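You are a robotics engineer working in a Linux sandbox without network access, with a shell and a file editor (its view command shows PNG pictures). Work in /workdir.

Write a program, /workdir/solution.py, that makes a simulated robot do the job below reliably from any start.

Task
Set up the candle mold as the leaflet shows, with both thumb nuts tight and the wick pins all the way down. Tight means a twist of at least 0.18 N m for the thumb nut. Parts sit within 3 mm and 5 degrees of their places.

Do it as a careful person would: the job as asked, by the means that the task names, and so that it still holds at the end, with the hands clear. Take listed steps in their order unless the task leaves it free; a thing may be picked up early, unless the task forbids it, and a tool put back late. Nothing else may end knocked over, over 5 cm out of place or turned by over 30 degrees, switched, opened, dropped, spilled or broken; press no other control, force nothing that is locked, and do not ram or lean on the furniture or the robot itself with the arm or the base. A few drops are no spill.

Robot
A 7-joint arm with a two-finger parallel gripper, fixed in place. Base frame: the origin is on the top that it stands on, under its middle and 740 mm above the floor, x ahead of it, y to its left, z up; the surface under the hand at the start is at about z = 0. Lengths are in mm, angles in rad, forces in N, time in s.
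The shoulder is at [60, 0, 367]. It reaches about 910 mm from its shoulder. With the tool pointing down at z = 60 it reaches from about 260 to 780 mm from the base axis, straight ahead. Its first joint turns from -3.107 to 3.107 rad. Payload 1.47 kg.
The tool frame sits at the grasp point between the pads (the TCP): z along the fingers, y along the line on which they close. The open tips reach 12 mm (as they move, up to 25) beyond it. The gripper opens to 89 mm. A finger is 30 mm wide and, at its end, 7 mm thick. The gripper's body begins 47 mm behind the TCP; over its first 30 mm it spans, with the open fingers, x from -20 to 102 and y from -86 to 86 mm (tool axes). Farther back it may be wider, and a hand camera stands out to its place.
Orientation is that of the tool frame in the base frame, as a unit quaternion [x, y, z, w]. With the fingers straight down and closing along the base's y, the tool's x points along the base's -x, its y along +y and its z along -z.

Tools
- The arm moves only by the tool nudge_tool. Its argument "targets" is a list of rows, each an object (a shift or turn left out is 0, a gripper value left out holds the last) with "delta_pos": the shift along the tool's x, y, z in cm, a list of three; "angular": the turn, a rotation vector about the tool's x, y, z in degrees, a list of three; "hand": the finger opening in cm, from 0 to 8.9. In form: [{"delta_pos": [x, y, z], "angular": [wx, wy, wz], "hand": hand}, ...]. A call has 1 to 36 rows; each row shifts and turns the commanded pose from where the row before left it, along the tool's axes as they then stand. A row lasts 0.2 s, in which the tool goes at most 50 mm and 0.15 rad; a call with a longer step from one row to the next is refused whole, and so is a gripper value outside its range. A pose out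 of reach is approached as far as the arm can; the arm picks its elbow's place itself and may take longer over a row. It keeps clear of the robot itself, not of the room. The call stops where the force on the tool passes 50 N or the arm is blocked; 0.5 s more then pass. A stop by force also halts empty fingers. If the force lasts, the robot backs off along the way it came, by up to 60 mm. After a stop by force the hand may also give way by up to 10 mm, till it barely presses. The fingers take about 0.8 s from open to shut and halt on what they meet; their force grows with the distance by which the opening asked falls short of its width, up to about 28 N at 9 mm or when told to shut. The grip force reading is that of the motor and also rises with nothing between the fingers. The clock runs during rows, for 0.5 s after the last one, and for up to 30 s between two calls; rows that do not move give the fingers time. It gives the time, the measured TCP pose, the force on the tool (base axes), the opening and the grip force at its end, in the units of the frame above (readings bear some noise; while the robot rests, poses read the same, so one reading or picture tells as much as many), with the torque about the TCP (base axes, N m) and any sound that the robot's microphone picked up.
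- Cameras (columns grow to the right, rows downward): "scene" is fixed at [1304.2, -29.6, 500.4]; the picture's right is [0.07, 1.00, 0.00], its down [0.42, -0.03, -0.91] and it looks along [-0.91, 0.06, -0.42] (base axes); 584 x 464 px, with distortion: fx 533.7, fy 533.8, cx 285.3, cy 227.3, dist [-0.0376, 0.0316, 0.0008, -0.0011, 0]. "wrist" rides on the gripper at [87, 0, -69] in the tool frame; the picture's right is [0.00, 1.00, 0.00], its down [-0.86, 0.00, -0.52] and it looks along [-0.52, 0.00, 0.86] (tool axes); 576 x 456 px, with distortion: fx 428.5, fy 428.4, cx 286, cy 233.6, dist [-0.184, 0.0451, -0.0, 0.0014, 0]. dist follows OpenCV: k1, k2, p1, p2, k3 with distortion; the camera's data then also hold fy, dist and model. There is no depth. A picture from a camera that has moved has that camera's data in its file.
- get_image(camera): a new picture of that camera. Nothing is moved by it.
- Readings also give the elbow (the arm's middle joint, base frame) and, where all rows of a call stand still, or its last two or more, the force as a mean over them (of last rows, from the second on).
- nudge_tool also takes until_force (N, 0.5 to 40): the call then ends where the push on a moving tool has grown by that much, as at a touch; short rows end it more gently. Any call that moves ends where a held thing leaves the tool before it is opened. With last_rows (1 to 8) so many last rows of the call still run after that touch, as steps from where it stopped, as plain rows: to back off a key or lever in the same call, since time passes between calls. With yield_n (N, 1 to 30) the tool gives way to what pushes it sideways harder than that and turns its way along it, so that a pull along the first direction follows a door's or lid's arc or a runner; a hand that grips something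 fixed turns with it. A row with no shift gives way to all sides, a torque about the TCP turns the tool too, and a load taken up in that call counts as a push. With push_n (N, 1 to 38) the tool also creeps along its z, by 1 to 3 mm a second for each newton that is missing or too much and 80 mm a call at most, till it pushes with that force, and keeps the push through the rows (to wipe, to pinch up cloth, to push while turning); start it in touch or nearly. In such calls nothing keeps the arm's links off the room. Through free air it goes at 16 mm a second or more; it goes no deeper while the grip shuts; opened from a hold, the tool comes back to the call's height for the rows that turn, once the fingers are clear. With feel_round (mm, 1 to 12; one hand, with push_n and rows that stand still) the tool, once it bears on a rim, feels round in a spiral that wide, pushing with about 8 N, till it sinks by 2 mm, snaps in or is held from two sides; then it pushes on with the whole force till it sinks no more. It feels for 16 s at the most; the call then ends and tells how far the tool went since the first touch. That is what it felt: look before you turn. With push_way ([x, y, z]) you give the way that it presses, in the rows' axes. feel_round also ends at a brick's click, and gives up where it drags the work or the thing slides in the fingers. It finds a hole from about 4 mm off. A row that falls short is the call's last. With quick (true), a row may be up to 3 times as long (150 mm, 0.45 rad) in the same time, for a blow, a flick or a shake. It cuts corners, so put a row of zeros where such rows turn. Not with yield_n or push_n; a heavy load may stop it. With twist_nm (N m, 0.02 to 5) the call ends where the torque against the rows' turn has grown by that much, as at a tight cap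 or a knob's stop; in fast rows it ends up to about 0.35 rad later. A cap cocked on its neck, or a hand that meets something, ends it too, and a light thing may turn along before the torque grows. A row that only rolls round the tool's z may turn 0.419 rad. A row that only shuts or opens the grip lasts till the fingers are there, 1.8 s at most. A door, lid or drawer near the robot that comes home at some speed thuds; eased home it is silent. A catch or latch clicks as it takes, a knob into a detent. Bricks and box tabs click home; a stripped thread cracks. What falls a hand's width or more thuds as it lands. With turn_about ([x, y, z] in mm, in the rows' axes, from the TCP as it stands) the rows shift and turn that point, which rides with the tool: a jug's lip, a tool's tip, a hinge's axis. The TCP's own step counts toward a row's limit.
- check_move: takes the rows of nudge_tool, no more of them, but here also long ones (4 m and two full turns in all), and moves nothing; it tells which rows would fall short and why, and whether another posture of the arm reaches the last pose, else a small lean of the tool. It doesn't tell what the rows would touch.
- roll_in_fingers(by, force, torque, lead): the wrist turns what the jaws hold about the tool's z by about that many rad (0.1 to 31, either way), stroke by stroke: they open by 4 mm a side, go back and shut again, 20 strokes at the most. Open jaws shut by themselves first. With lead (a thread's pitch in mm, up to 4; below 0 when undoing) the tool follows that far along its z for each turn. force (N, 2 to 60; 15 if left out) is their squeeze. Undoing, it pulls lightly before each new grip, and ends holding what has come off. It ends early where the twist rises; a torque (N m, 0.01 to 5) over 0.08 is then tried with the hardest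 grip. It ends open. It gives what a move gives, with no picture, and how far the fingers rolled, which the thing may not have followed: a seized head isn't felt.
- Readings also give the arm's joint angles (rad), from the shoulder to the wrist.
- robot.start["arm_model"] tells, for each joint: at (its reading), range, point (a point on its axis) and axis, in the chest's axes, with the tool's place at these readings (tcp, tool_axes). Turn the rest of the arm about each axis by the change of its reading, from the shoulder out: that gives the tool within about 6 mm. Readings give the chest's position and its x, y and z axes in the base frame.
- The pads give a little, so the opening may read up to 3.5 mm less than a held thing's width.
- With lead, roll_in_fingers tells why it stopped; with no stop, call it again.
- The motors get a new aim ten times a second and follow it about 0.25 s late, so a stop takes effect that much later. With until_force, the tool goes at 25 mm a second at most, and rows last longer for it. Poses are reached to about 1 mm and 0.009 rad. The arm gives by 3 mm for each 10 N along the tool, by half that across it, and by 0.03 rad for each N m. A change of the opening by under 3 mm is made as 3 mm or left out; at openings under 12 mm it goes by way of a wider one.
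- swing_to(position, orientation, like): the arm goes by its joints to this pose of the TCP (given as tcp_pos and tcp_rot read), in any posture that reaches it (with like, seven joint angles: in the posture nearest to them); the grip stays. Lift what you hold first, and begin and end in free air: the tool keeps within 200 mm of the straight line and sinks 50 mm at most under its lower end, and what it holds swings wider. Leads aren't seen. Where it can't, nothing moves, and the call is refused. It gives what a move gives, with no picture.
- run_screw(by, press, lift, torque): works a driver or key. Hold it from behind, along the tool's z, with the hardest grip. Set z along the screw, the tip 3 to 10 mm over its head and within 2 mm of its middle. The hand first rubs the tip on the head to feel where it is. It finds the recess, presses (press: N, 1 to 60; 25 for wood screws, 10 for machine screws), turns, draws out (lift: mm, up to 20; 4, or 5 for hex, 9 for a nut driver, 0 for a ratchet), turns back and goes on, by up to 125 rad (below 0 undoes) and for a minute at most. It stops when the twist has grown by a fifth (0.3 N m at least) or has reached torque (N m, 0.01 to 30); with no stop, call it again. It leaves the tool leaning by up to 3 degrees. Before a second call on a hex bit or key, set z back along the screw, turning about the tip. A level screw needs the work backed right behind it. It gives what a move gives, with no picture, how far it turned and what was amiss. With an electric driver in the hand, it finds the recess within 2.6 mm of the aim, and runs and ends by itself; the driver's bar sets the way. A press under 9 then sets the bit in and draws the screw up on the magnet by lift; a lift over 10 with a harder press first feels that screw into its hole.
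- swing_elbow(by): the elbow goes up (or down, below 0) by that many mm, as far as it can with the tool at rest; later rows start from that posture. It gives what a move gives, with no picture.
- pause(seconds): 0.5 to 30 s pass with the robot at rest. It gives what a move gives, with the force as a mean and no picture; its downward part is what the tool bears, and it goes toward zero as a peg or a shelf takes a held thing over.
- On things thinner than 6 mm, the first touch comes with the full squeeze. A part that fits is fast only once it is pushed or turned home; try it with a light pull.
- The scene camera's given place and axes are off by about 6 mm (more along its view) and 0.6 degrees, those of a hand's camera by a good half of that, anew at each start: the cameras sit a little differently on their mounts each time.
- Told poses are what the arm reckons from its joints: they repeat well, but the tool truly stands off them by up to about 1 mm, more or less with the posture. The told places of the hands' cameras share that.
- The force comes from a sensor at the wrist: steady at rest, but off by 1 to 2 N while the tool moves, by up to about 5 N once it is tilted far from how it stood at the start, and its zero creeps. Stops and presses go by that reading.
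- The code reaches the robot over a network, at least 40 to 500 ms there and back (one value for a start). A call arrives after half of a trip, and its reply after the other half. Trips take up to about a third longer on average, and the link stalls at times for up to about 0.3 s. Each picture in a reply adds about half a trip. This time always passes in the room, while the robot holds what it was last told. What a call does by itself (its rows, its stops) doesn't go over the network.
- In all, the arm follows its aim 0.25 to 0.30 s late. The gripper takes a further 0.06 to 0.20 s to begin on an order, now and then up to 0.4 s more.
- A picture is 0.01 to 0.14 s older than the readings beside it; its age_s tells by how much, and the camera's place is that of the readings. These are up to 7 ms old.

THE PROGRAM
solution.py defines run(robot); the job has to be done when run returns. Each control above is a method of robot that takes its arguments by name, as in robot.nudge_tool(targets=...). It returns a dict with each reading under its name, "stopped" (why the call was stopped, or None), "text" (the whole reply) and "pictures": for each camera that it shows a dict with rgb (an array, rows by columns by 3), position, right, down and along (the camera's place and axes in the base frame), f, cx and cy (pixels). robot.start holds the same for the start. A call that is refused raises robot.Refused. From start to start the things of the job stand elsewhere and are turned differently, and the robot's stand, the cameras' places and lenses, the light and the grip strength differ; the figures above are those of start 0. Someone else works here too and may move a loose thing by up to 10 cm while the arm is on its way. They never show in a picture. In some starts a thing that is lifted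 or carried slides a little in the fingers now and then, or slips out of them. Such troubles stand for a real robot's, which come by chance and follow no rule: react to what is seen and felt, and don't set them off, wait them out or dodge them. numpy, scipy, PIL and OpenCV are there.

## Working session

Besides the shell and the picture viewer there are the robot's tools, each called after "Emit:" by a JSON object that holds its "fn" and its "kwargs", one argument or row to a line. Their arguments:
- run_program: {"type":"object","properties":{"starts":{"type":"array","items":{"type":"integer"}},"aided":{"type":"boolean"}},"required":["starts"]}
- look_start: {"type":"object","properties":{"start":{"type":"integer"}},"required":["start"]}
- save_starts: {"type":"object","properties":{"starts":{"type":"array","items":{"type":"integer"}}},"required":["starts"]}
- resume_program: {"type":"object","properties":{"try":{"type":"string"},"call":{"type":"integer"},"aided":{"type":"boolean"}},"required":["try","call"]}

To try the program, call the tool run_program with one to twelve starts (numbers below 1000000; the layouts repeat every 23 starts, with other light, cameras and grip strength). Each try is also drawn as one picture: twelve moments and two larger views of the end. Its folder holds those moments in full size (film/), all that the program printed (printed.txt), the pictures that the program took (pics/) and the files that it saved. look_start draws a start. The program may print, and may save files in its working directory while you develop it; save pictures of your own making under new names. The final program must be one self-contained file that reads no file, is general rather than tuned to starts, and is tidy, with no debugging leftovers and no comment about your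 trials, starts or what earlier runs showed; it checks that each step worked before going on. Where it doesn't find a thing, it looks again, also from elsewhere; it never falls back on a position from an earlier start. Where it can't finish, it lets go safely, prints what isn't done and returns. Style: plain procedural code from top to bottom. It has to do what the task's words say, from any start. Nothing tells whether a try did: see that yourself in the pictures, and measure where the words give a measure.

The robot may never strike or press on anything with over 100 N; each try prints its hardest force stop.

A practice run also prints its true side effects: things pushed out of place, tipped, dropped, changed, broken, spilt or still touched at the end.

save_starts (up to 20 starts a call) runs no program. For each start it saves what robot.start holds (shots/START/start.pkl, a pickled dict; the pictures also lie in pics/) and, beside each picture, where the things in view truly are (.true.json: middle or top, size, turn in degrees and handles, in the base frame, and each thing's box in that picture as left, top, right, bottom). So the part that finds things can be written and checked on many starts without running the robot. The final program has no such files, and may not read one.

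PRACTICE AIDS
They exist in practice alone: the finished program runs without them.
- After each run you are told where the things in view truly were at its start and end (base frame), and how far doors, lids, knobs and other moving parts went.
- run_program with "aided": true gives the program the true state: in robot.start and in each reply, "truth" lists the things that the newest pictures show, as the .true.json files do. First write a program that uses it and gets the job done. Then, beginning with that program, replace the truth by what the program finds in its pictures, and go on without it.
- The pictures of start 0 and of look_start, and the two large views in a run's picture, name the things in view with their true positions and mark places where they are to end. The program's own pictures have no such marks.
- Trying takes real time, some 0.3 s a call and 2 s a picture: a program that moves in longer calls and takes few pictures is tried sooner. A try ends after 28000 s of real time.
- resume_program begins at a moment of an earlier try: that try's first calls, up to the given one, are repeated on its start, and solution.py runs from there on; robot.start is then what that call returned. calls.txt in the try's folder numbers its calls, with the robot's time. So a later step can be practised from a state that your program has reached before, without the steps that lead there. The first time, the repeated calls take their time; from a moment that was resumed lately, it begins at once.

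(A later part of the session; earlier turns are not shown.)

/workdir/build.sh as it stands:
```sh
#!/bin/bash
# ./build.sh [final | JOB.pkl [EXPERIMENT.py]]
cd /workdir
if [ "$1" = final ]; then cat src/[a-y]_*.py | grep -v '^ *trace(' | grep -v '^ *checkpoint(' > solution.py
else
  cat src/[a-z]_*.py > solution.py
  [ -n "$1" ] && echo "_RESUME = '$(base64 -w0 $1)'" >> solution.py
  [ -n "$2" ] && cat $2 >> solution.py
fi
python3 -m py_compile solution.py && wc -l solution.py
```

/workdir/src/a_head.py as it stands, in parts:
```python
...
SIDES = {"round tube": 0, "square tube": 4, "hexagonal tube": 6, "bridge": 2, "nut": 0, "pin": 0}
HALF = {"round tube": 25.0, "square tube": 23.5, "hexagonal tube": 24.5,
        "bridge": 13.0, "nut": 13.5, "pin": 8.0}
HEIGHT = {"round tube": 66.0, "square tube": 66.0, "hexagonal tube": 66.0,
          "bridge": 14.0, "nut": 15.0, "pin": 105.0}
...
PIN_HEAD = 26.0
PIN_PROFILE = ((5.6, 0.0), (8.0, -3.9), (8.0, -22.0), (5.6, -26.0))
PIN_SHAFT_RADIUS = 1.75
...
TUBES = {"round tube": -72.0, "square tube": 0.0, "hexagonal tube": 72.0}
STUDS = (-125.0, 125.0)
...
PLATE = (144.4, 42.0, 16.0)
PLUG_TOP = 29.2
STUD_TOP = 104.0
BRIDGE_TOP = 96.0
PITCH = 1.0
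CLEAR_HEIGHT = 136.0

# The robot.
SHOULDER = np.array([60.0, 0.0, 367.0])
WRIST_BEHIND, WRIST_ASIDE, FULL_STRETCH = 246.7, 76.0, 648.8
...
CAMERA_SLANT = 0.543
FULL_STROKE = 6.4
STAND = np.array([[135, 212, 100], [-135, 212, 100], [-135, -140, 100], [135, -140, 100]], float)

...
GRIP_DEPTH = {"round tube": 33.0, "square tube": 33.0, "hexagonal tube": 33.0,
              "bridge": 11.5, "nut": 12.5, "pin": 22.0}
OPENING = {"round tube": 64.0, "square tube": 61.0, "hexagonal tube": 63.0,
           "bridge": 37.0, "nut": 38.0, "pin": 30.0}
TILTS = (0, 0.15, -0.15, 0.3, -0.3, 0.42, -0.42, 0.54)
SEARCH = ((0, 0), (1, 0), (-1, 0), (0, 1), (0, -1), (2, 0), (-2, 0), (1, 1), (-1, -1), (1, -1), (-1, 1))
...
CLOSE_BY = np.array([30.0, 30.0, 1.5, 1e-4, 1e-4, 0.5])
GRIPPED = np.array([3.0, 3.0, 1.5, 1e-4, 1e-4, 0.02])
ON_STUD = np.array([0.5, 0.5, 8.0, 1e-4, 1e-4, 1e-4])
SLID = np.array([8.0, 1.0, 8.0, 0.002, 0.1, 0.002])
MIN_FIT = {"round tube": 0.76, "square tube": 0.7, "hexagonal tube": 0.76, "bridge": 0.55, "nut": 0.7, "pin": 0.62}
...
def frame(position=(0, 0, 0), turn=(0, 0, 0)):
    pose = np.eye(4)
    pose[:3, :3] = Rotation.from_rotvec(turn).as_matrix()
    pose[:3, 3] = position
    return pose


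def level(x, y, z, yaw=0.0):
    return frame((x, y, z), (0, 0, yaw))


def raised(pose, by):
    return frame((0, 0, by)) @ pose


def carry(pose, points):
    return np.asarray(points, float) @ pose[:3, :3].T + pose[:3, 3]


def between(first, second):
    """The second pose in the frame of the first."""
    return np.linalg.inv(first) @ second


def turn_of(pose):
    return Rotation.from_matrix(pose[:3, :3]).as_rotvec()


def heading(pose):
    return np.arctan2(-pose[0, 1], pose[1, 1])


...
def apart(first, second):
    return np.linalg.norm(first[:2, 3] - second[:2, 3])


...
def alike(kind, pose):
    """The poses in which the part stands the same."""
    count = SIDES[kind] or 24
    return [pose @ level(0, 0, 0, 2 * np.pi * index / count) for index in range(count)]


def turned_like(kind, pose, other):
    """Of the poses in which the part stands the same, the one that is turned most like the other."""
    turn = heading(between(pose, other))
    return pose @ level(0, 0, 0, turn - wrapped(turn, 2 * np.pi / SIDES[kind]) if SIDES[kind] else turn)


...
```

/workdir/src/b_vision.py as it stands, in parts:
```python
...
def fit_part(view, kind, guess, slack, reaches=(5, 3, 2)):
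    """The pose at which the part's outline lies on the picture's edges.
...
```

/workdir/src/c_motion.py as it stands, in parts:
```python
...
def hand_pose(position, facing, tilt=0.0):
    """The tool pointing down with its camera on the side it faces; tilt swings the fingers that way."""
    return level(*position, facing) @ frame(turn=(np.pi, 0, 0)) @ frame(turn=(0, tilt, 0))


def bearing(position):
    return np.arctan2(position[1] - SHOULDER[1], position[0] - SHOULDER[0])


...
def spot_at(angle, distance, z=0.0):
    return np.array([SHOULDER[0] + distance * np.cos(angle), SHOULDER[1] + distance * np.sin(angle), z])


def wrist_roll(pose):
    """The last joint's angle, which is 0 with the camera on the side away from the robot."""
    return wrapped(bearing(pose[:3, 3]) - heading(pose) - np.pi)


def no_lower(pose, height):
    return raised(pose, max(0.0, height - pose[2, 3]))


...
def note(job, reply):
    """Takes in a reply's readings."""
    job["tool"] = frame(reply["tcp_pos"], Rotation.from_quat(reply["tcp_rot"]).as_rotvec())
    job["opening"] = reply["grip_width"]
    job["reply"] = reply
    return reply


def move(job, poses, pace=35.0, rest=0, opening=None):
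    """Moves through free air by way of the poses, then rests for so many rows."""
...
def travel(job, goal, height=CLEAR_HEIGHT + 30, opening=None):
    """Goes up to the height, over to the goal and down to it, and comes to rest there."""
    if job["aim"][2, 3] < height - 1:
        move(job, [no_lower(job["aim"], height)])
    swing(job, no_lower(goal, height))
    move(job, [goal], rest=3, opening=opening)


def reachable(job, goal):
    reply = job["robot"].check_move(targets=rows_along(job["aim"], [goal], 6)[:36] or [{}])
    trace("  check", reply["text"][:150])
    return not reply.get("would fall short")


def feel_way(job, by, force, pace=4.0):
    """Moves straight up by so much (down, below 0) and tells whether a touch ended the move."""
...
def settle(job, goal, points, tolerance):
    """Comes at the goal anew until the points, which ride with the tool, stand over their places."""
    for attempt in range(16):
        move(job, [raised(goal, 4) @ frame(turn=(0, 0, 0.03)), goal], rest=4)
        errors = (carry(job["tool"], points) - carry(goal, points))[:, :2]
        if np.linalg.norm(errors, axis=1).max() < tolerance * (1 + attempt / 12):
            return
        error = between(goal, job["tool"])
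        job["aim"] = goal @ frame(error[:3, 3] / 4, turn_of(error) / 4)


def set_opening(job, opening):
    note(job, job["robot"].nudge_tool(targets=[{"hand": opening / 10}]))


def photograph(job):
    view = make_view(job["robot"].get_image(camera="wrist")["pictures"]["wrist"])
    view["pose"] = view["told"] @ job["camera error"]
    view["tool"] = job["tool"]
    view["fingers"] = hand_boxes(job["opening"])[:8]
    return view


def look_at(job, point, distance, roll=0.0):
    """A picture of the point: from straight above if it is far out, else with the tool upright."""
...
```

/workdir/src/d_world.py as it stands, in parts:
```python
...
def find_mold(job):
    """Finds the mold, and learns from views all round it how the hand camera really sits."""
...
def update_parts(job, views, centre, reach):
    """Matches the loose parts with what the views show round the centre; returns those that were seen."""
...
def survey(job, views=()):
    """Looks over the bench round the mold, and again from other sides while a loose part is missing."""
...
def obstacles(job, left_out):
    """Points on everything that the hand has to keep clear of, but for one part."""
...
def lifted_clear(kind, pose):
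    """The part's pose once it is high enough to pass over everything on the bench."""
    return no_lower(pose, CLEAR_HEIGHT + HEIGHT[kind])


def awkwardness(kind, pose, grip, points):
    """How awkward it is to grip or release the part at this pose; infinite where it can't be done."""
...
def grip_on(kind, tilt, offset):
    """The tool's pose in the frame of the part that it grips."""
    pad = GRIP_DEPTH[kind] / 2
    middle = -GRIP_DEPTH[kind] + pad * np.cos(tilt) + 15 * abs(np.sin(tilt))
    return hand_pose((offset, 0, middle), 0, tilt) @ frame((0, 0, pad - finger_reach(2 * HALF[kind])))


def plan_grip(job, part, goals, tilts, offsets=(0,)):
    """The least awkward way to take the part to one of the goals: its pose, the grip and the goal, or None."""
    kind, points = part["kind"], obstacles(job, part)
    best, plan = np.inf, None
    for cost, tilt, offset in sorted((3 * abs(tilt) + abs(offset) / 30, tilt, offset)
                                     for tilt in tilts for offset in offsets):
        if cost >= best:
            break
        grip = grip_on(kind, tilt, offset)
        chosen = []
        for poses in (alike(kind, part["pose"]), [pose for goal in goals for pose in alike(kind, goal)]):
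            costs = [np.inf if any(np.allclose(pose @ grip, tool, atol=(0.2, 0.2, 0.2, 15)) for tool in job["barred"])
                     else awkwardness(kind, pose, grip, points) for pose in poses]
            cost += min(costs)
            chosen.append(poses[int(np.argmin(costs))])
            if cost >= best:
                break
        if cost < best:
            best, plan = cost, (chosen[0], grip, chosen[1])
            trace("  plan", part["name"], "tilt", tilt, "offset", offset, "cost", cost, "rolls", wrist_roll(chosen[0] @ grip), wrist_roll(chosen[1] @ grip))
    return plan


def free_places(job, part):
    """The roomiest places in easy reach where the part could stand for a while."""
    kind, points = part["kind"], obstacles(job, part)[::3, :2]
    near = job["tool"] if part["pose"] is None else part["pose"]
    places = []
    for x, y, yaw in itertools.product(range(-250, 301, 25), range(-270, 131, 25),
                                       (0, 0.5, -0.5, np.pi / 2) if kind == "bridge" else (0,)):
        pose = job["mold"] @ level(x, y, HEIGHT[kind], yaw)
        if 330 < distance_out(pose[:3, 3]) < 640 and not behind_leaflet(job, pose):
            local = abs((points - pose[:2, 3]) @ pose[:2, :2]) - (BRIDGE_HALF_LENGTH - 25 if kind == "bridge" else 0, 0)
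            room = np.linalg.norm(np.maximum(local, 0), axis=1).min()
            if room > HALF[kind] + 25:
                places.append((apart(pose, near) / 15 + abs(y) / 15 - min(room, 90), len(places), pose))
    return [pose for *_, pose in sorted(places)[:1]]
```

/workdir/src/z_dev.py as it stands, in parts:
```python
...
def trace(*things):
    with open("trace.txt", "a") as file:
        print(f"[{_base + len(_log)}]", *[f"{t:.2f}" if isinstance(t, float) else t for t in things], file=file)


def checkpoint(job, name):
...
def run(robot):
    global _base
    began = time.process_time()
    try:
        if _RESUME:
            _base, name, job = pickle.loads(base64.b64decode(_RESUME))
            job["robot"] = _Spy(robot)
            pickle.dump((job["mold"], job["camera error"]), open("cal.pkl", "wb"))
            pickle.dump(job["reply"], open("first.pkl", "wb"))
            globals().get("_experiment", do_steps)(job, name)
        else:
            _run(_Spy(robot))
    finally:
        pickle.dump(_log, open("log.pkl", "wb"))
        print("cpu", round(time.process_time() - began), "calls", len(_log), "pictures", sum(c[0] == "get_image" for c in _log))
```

View /workdir/view/zoom.png

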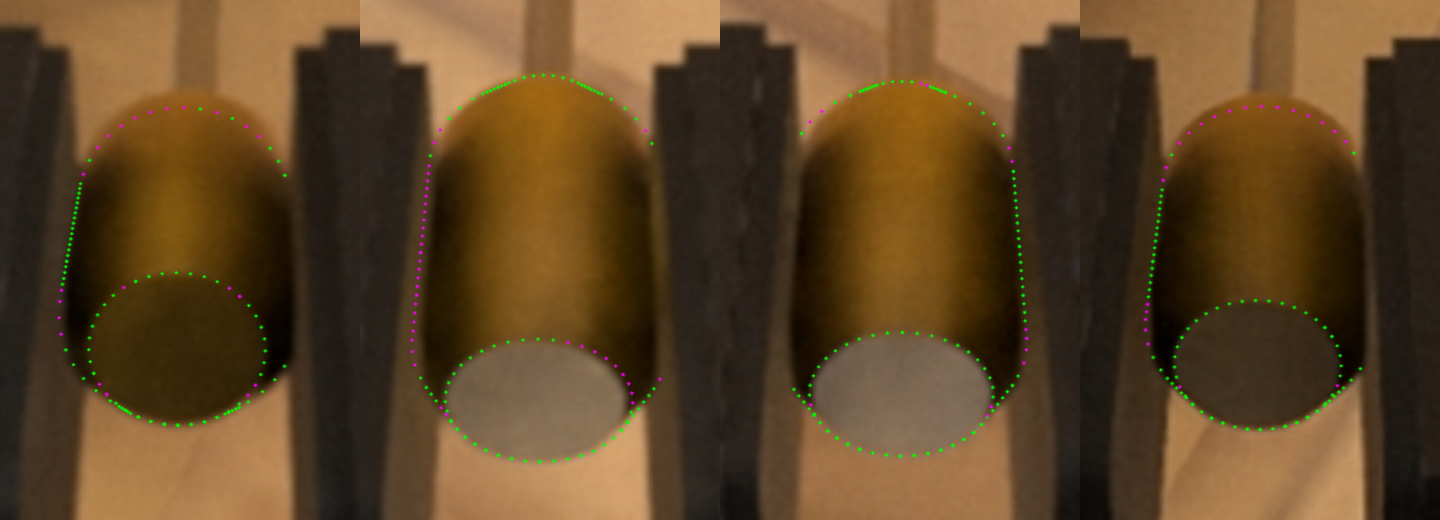

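```bash
cd /workdir; cp src/e_steps.py /tmp/e_old.py; cat > src/e_steps.py <<'E'


# ---------------------------------------------------------------- taking and putting down

def carrying_height(job):
    """The height of the TCP at which the held part passes over everything on the bench."""
    return CLEAR_HEIGHT + HEIGHT[job["held"]["kind"]] + np.linalg.inv(job["in hand"])[2, 3]


def tool_for(job, goal):
    return goal @ np.linalg.inv(job["in hand"])


def held_above(job, goal):
    return (job["tool"] @ job["in hand"])[2, 3] - goal[2, 3]


def fingers_on(job, kind):
    return abs(job["opening"] - 2 * HALF[kind] + 1) < 3


def hover_over(job, part, grip):
    """Brings the open hand over the part, and tells whether things there stand as they were last seen."""
    planned = part["pose"]
    before = [(other, other["pose"]) for other in job["parts"] if other["pose"] is not None]
    try:
        travel(job, lifted_clear(part["kind"], planned) @ grip, opening=89)
        in_reach = reachable(job, planned @ grip)
    except job["robot"].Refused:
        in_reach = False
    if not in_reach:
        job["barred"].append(planned @ grip)
        return False
    if part["name"] not in update_parts(job, [photograph(job)], planned[:2, 3], 150):
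        if part["name"] not in update_parts(job, [look_at(job, planned[:3, 3], 400)], planned[:2, 3], 200):
            part["pose"] = None
        return False
    trace("  seen", between(planned, part["pose"])[:3, 3], turn_of(between(planned, part["pose"])))
    return (all(apart(other["pose"], pose) < 6 for other, pose in before)
            and np.linalg.norm(turn_of(between(planned, part["pose"]))) < 0.1)


def find_flats(job, part, grip):
    """Grips a nut anew till the pads lie on two of its eight flats: on its corners it rolls when it is turned."""
    first, points = part["pose"], obstacles(job, part)
    off = np.pi / 8 - np.arccos(min(1.0, job["opening"] / (2 * HALF["nut"] - 0.1)))
    for turn in (off, -off):
        pose = first @ level(0, 0, 0, turn)
        if job["opening"] > NUT_ON_FLATS and awkwardness("nut", pose, grip, points) < np.inf:
            trace("  regrip", job["opening"], turn)
            set_opening(job, OPENING["nut"])
            move(job, [pose @ grip], rest=1)
            set_opening(job, 0)
            part["pose"] = pose


def close_on(job, part, grip):
    """Goes down round the part as it was last seen, grips it, looks how it sits in the fingers and lifts it."""
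    kind = part["kind"]
    grasp = part["pose"] @ grip
    move(job, [lifted_clear(kind, part["pose"]) @ grip], opening=OPENING[kind])
    if feel_way(job, grasp[2, 3] - job["aim"][2, 3], 5):
        if "blocked" in job["reply"]["stopped"]:
            job["barred"].append(grasp)
        raise RuntimeError(f"the hand met something on its way to the {part['name']}")
    move(job, [grasp], rest=1)
    set_opening(job, 0)
    if not fingers_on(job, kind):
        raise RuntimeError(f"the fingers did not close on the {part['name']}")
    if kind == "nut" and grasp[2, 2] < -0.999:
        find_flats(job, part, grip)
    pose, fitting, _ = fit_part(photograph(job), kind, part["pose"], GRIPPED, (12, 6, 3, 2))
    trace("  gripped", job["opening"], "moved", between(part["pose"], pose)[:3, 3], "off", between(job["tool"] @ np.linalg.inv(grip), pose)[:3, 3], "fit", fitting)
    if fitting < 0.5:
        raise RuntimeError(f"the {part['name']} does not sit well in the fingers")
    job["held"], job["in hand"] = part, between(job["tool"], pose)
    move(job, [raised(job["aim"], 45 if kind == "pin" else 20)], 8)
    move(job, [no_lower(job["aim"], carrying_height(job))])


def pick_up(job, part, goal):
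    """Lifts the part in a grip that suits the goal and returns the goal, turned to suit the grip.

    A part that can't be gripped that way where it stands is first put down in a better place.
    Without a goal that is all that is done.
    """
    kind = part["kind"]
    for _ in range(12):
        if part["pose"] is None:
            survey(job)
        if part["pose"] is None:
            raise RuntimeError(f"the {part['name']} was not found")
        plan = goal is not None and plan_grip(job, part, [goal], grips_for(part, True))
        direct = bool(plan)
        plan = plan or plan_grip(job, part, free_places(job, part), grips_for(part, False))
        if not plan:
            raise RuntimeError(f"there is no room to grip the {part['name']}")
        part["pose"], grip, target = plan
        if not hover_over(job, part, grip):
            continue
        close_on(job, part, grip)
        if direct and not (kind == "nut" and job["opening"] > NUT_ON_FLATS):
            return target
        put_down(job)
        if goal is None:
            return None
    raise RuntimeError(f"the {part['name']} could not be picked up")


def check_hold(job):
    """Makes sure that the part is still held, and notes it if it has slid in the fingers."""
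    kind = job["held"]["kind"]
    if not fingers_on(job, kind):
        raise RuntimeError(f"the {job['held']['name']} slipped out of the fingers")
    view, expected = photograph(job), job["tool"] @ job["in hand"]
    unmoved = fit_part(view, kind, expected, GRIPPED / 10, (3, 2))[1]
    trace("  in hand", unmoved)
    if unmoved < 0.65:
        pose, fitting, _ = max((fit_part(view, kind, raised(expected, -drop), SLID, (12, 6, 3, 2))
                                for drop in np.arange(-3, GRIP_DEPTH[kind], 3)), key=lambda fit: fit[1])
        trace("  slid?", between(expected, pose)[:3, 3], turn_of(between(expected, pose)) * 1000, fitting)
        if fitting > max(0.5, unmoved + 0.15):
            job["in hand"] = between(job["tool"], pose)


def release(job):
    """Opens the fingers and takes the hand up."""
    part, job["held"] = job["held"], None
    part["pose"] = job["tool"] @ job["in hand"]
    set_opening(job, OPENING[part["kind"]])
    move(job, [raised(job["aim"], GRIP_DEPTH[part["kind"]])], 10)
    move(job, [no_lower(job["aim"], CLEAR_HEIGHT + 30)], rest=4)


def put_down(job):
    """Sets the held part on the bench where there is room."""
    part, grip = job["held"], np.linalg.inv(job["in hand"])
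    cost, place = easiest(job, part, free_places(job, part), grip, obstacles(job, part))
    if cost == np.inf:
        raise RuntimeError(f"there is no room to put the {part['name']} down")
    travel(job, raised(tool_for(job, place), 110), carrying_height(job))
    check_hold(job)
    move(job, [raised(tool_for(job, place), 110)])
    touched = feel_way(job, -100, 4) or feel_way(job, -16, 4, 1.0)
    check_hold(job)
    trace("  put down", touched, held_above(job, place))
    if not touched or held_above(job, place) > 12:
        raise RuntimeError(f"the {part['name']} could not be put down")
    release(job)
    part["pose"] = place


def recover(job):
    """Gets the hand clear and empty after something has gone wrong."""
    part = job["held"]
    if part is not None and not fingers_on(job, part["kind"]):
        job["held"], part["pose"], part["fell"] = None, None, True
    if job["held"] is None:
        set_opening(job, min(job["opening"] + 12, 89))
        move(job, [no_lower(job["aim"], CLEAR_HEIGHT + 30)], 15)
    else:
        move(job, [no_lower(job["aim"], carrying_height(job))], 15)
        put_down(job)


# ---------------------------------------------------------------- tubes and bridge

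def confirm(job, part, goal, view):
    """Tells whether the view shows the part at its goal, and notes that."""
    pose, fitting, shown = fit_part(view, part["kind"], goal, CLOSE_BY, (6, 3, 2))
    trace("  confirm", part["name"], between(goal, pose)[:3, 3], np.degrees(heading(between(goal, pose))), "fit", fitting, shown)
    part["placed"] = bool(fitting > MIN_FIT[part["kind"]] - 0.1 and shown > 0.4
                          and np.linalg.norm(pose[:3, 3] - goal[:3, 3]) < 3)
    if part["placed"]:
        part["pose"] = raised(turned_like(part["kind"], pose, goal), goal[2, 3] - pose[2, 3])
    return part["placed"]


def fit_over(job, goal, entry, points, tolerance, force):
    """Lowers the held part onto its seat. It first meets the mold at entry above the goal;
    the points, in its own frame, are those that have to find their way."""
    travel(job, raised(tool_for(job, goal), entry + 20), carrying_height(job))
    check_hold(job)
    for x, y in SEARCH:
        above = raised(tool_for(job, goal @ level(2.5 * tolerance * x, 2.5 * tolerance * y, 0)), entry + 5)
        settle(job, above, carry(job["in hand"], points), tolerance)
        feel_way(job, -10, 5, 1.0) or feel_way(job, -entry, force, 2.0)
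        check_hold(job)
        trace("  seat", x, y, held_above(job, goal), job["reply"]["ft_force"])
        if held_above(job, goal) < 2.5:
            return
        move(job, [raised(job["aim"], entry + 5 - held_above(job, goal))], 4)
    raise RuntimeError(f"the {job['held']['name']} did not go onto its place")


def tube_place(job, kind):
    return job["mold"] @ level(TUBES[kind], 0, PLATE[2] + HEIGHT[kind])


def make_room(job, bridge):
    """Lays the bridge aside if the tubes, once they stand, would leave no room to grip it."""
    parts = [dict(part, pose=tube_place(job, part["kind"])) if part["kind"] in TUBES else part for part in job["parts"]]
    if bridge["pose"] is not None and not plan_grip(dict(job, parts=parts), bridge,
                                                    [job["mold"] @ level(0, 0, BRIDGE_TOP)], grips_for(bridge, True)):
        pick_up(job, bridge, None)


def seat(job, part, goal, entry, points, tolerance, force):
    if part["pose"] is None and confirm(job, part, goal, look_at(job, goal[:3, 3], 260)):
        return
    goal = pick_up(job, part, goal)
    fit_over(job, goal, entry, points, tolerance, force)
    release(job)
    if not confirm(job, part, goal, photograph(job)):
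        part["pose"] = None
        raise RuntimeError(f"the {part['name']} does not sit in its place")


def seat_tube(job, part):
    kind = part["kind"]
    seat(job, part, tube_place(job, kind), PLUG_TOP - PLATE[2], [(0, 0, -HEIGHT[kind])], 0.6, 8)


def seat_bridge(job, part):
    seat(job, part, job["mold"] @ level(0, 0, BRIDGE_TOP), STUD_TOP - BRIDGE_TOP + HEIGHT["bridge"],
         [(x, 0, -HEIGHT["bridge"]) for x in STUDS], 0.45, 12)


# ---------------------------------------------------------------- thumb nuts

def catch_thread(job, goal):
    """Sets the held nut on its stud and turns it, till a light pull no longer lifts it off."""
    entry = STUD_TOP - BRIDGE_TOP
    goal = goal @ level(0, 0, 0, wrist_roll(tool_for(job, goal)) + FIRST_TURN / 2)
    height = carrying_height(job)
    for x, y in SEARCH[:7]:
        travel(job, raised(tool_for(job, goal), entry + 14), height)
        check_hold(job)
        if job["opening"] > NUT_ON_FLATS + 0.3 or job["in hand"][2, 2] > -0.9985:
            raise RuntimeError(f"the {job['held']['name']} sits askew in the fingers")
        centre, height = job["in hand"][:3, 3] * (1, 1, 0), 0
        settle(job, raised(tool_for(job, goal @ level(2 * x, 2 * y, 0)), entry + 2.5), [centre], 0.6)
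        rows = [{}] * 7 + [{"angular": [0, 0, np.degrees(FIRST_TURN / 10)]}] * 10 + [{}]
        reply = note(job, job["robot"].nudge_tool(targets=rows, turn_about=centre.tolist(), push_n=4))
        job["aim"] = job["tool"]
        trace("  nut turned", between(goal, job["tool"] @ job["in hand"])[:3, 3], reply["ft_force"], reply["stopped"])
        pulled = feel_way(job, 14, 11, 1.0)
        trace("  nut pulled", pulled, held_above(job, goal), job["reply"]["ft_force"])
        if pulled and fingers_on(job, "nut") and held_above(job, goal) < entry:
            return
    raise RuntimeError(f"the {job['held']['name']} did not catch the thread")


def nut_on_stud(job, part, pose, view):
    """Tells whether the view shows the nut on its stud, and notes how high it stands."""
    found, fitting, _ = fit_part(view, "nut", pose, ON_STUD, (16, 8, 4, 2))
    trace("  nut at", between(pose, found)[:2, 3], found[2, 3] - BRIDGE_TOP - HEIGHT["nut"], fitting)
    part["placed"] = bool(fitting > 0.65 and apart(found, pose) < 4.5)
    part["pose"] = raised(pose, found[2, 3] - pose[2, 3]) if part["placed"] else None
    return part["placed"]


def start_nut(job, part, x):
    goal = job["mold"] @ level(x, 0, BRIDGE_TOP + HEIGHT["nut"])
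    started = raised(goal, NUT_TRAVEL)
    if part["pose"] is None and nut_on_stud(job, part, started, look_at(job, goal[:3, 3], 220)):
        return
    catch_thread(job, raised(pick_up(job, part, started), -NUT_TRAVEL))
    started[:2, 3] = (job["tool"] @ job["in hand"])[:2, 3]
    release(job)
    if not nut_on_stud(job, part, started, photograph(job)):
        raise RuntimeError(f"the {part['name']} does not sit on its stud")


def roll_nut(job, by, torque):
    """Turns the nut between the fingers by so much; returns how far it went if the twist ended that, else None."""
    rolled = 0.0
    for _ in range(6):
        reply = note(job, job["robot"].roll_in_fingers(by=float(np.clip(by - rolled, -31, 31)), torque=torque,
                                                       lead=float(np.copysign(PITCH, by))))
        job["aim"] = job["tool"]
        trace("  rolled", reply["fingers rolled"], reply["strokes"], reply["stopped"], job["tool"][:3, 3], reply["time_s"])
        rolled += reply["fingers rolled"]
        if reply["stopped"] and "twist" not in reply["stopped"]:
            raise RuntimeError(f"a nut could not be turned: {reply['stopped']}")
        if reply["stopped"]:
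            return rolled
        if abs(by - rolled) < 0.5:
            break
    return None


def turn_nut(job, part, turns):
    """Takes a nut on its stud through the turns, each (angle, torque), and returns what the last one gave."""
    pose = part["pose"]
    grasp = hand_pose(pose[:3, 3] + (0, 0, 13.5), bearing(pose[:3, 3]))
    travel(job, raised(grasp, 22), opening=OPENING["nut"])
    if feel_way(job, -22, 5):
        raise RuntimeError(f"the hand met something on its way to the {part['name']}")
    results = [roll_nut(job, *turn) for turn in turns]
    set_opening(job, OPENING["nut"])
    move(job, [raised(job["aim"], 22)], 8, rest=3)
    if not nut_on_stud(job, part, raised(pose, -2), photograph(job)):
        part["pose"] = pose
        raise RuntimeError(f"the {part['name']} does not sit on its stud")
    return results[-1]


def tighten_nuts(job, first, second):
    """A nut that bears down alone levers the bridge's other end up, so both are brought close to it first."""
    if first["pose"][2, 3] > BRIDGE_TOP + HEIGHT["nut"] + NUT_TRAVEL - 2:
        turn_nut(job, first, [(4 * np.pi, SNUG)])
    turn_nut(job, second, [(60, SNUG), (-4.5, TIGHT)])
    for count, part in enumerate((first, second) * 3):
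        rolled = turn_nut(job, part, [(60, TIGHT)])
        if rolled is None:
            raise RuntimeError(f"the {part['name']} does not come tight")
        if count > 1 and rolled < 1.0:
            break
    if max(first["pose"][2, 3], second["pose"][2, 3]) > BRIDGE_TOP + HEIGHT["nut"] + 2.5:
        raise RuntimeError("a nut is tight before it is down on the bridge")


# ---------------------------------------------------------------- wick pins

def seat_pin(job, part, x):
    goal = pick_up(job, part, job["parts"][3]["pose"] @ level(x, 0, PIN_HEAD))
    entry = HEIGHT["pin"] - PIN_HEAD
    travel(job, raised(tool_for(job, goal), entry + 20), carrying_height(job))
    check_hold(job)
    tip = carry(job["in hand"], [(0, 0, -HEIGHT["pin"])])

    def peck(dx, dy):
        above = raised(tool_for(job, goal @ level(dx, dy, 0)), entry + 3)
        settle(job, above, tip, 0.6)
        at = carry(np.linalg.inv(goal), carry(job["tool"], tip))[0]
        touched = feel_way(job, -8, 3, 1.0)
        end = carry(np.linalg.inv(goal), carry(job["tool"], tip))[0]
        trace("  peck", dx, dy, at[:2], "->", end[:2], held_above(job, goal) - entry, touched, job["reply"]["ft_force"])
        move(job, [raised(job["aim"], entry + 4 - held_above(job, goal))], 4)
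        return None if touched else end[:2]

    hits = [hit for dx in range(-5, 6) if (hit := peck(dx, 0)) is not None]
    if not hits:
        hits = [hit for dy in (1.5, -1.5) for dx in (-4.5, -3, -1.5, 0, 1.5, 3, 4.5) if (hit := peck(dx, dy)) is not None]
    cx, cy = np.mean(hits, axis=0)
    hits += [hit for dy in (-3, -2, -1, 1, 2, 3) if (hit := peck(cx, cy + dy)) is not None]
    cx, cy = np.mean(hits, axis=0)
    trace("  centre", cx, cy)
    settle(job, raised(tool_for(job, goal @ level(cx, cy, 0)), entry + 3), tip, 0.5)
    photograph(job)
    feel_way(job, -13, 3, 1.0)
    job["in hand"] = job["in hand"] @ frame((0, 0, -13)) @ frame(turn=(-cy / 85, cx / 85, 0)) @ frame((0, 0, 13))
    move(job, [raised(tool_for(job, goal), entry - 10)], 2, rest=2)
    trace("  straight", job["reply"]["ft_force"])
    for k in range(14):
        touched = feel_way(job, -6, 10, 1.5)
        trace("  down", held_above(job, goal), touched, job["reply"]["ft_force"])
        if touched:
            break
    for force in (15, 25):
        touched = feel_way(job, -20, force, 1.0)
        trace("  down", held_above(job, goal), touched, job["reply"]["ft_force"])
    release(job)
    confirm(job, part, goal, photograph(job))
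    part["placed"] = True
E
cat > src/y_run.py <<'E'


def steps_of(job):
    tubes, bridge, nuts, pins = job["parts"][:3], job["parts"][3], job["parts"][4:6], job["parts"][6:]
    steps = [("making room for the tubes", make_room, bridge)]
    steps += [(f"standing the {tube['name']} on its plug", seat_tube, tube) for tube in tubes]
    steps += [("laying the bridge over the studs", seat_bridge, bridge)]
    steps += [(f"starting the {nut['name']} on its stud", start_nut, nut, x) for nut, x in zip(nuts, STUDS)]
    steps += [("tightening the nuts", tighten_nuts, *nuts)]
    steps += [(f"pushing the {pin['name']} down", seat_pin, pin, x) for pin, x in zip(pins, TUBES.values())]
    return steps


def succeeds(job, step, *arguments):
    try:
        step(job, *arguments)
    except (RuntimeError, job["robot"].Refused) as trouble:
        print(f"Trouble: {trouble}")
        trace("!!", trouble)
        return False
    return True


def do_steps(job, first=0):
    steps = steps_of(job)
    for index in range(first, len(steps)):
        checkpoint(job, index)
        for _ in range(6):
            if succeeds(job, *steps[index][1:]):
                break
            any(succeeds(job, recover) for _ in range(3))
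        else:
            print("Not done: " + "; ".join(step[0] for step in steps[index:]))
            return
    print("The mold is set up.")


def run(robot):
    names = [*TUBES, "bridge", "first nut", "second nut", "first pin", "second pin", "third pin"]
    parts = [{"name": name, "kind": name if name in SIDES else name.split()[1], "pose": None, "placed": False, "fell": False}
             for name in names]
    job = {"robot": robot, "camera error": np.eye(4), "parts": parts, "held": None, "leaflet": None,
           "block": [], "barred": []}
    note(job, robot.start)
    job["aim"] = job["tool"]
    angle = bearing(job["tool"][:3, 3])
    travel(job, hand_pose(spot_at(angle, 420, 380), angle), 380)
    survey(job, find_mold(job))
    do_steps(job)
E
python3 - <<'E'
p='src/d_world.py'; s=open(p).read()
a=s.index('def plan_grip'); b=s.index('def free_places')
s=s[:a]+'''def grips_for(part, fitting):
    """Grips on the part with their costs: for fitting it to the mold, or else for just moving it."""
    kind = part["kind"]
    tilts = {"nut": TILTS[:1], "bridge": TILTS[:3]}.get(kind, TILTS) if fitting else TILTS
    offsets = (0, 40, -40, 80, -80, 120, -120) if kind == "bridge" and not fitting else (0,)
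    return [(3 * abs(tilt) + abs(offset) / 30, grip_on(kind, tilt, offset)) for tilt in tilts for offset in offsets]


def easiest(job, part, poses, grip, points):
    """Of the poses and those in which the part stands the same, the least awkward in this grip, after its cost."""
    ways = [(awkwardness(part["kind"], turned, grip, points), turned)
            for pose in poses for turned in alike(part["kind"], pose)
            if not any(np.allclose(turned @ grip, tool, atol=(0.2, 0.2, 0.2, 15)) for tool in job["barred"])]
    return min(ways, key=lambda way: way[0], default=(np.inf, None))


def plan_grip(job, part, goals, grips):
    """The least awkward way to take the part to one of the goals: its pose, the grip and the goal, or None."""
    points = obstacles(job, part)
    best, plan = np.inf, None
    for cost, grip in grips:
        if cost < best:
            taking, pose = easiest(job, part, [part["pose"]], grip, points)
            leaving, goal = easiest(job, part, goals if cost + taking < best else [], grip, points)
            if cost + taking + leaving < best:
                best, plan = cost + taking + leaving, (pose, grip, goal)
    trace("  plan", part["name"], best, *([] if plan is None else ["tilt", np.arcsin(plan[1][2, 0]), "at", plan[1][:3, 3], "rolls", wrist_roll(plan[0] @ plan[1]), wrist_roll(plan[2] @ plan[1])]))
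    return plan


'''+s[b:]
s=s.replace("    return [pose for *_, pose in sorted(places)[:1]]","    return [pose for *_, pose in sorted(places)[:3]]")
open(p,'w').write(s)
p='src/a_head.py'; s=open(p).read()
s=s.replace("(8.0, -3.9), (8.0, -22.0), (5.6, -26.0))","(8.0, -4.0), (8.0, -22.0), (4.5, -26.0))")
s=s.replace("FULL_STROKE = 6.4\n","")
s=s.replace("PITCH = 1.0\n","")
s=s.replace("# The robot.\n","""# The nuts: thread pitch, widest reading on two flats, way down once started, first turn, torques in N m.
PITCH, NUT_ON_FLATS, NUT_TRAVEL, FIRST_TURN, SNUG, TIGHT = 1.0, 25.4, 5.6, 2.8, 0.06, 0.28

# The robot.
""")
s=s.replace("GRIPPED = np.array([3.0, 3.0, 1.5,","GRIPPED = np.array([3.0, 3.0, 0.2,")
open(p,'w').write(s)
p='src/c_motion.py'; s=open(p).read()
s=s.replace('''        move(job, [raised(goal, 4) @ frame(turn=(0, 0, 0.03)), goal], rest=4)
''','''        move(job, [raised(goal, 4) @ frame(turn=(0, 0, 0.03)), goal], 8, rest=3)
''')
open(p,'w').write(s)
p='src/z_dev.py'; s=open(p).read()
s=s.replace('''    finally:
''','''    except Exception:
        import traceback
        trace(traceback.format_exc())
        print("CRASH", traceback.format_exc().splitlines()[-1])
    finally:
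''')
open(p,'w').write(s)
E
cat > exp/e2.py <<'E'


_steps = steps_of


def steps_of(job):
    steps = _steps(job)
    return steps[:5] + steps[8:10]
E
./build.sh "" exp/e2.py
```

```text
1365 solution.py
```

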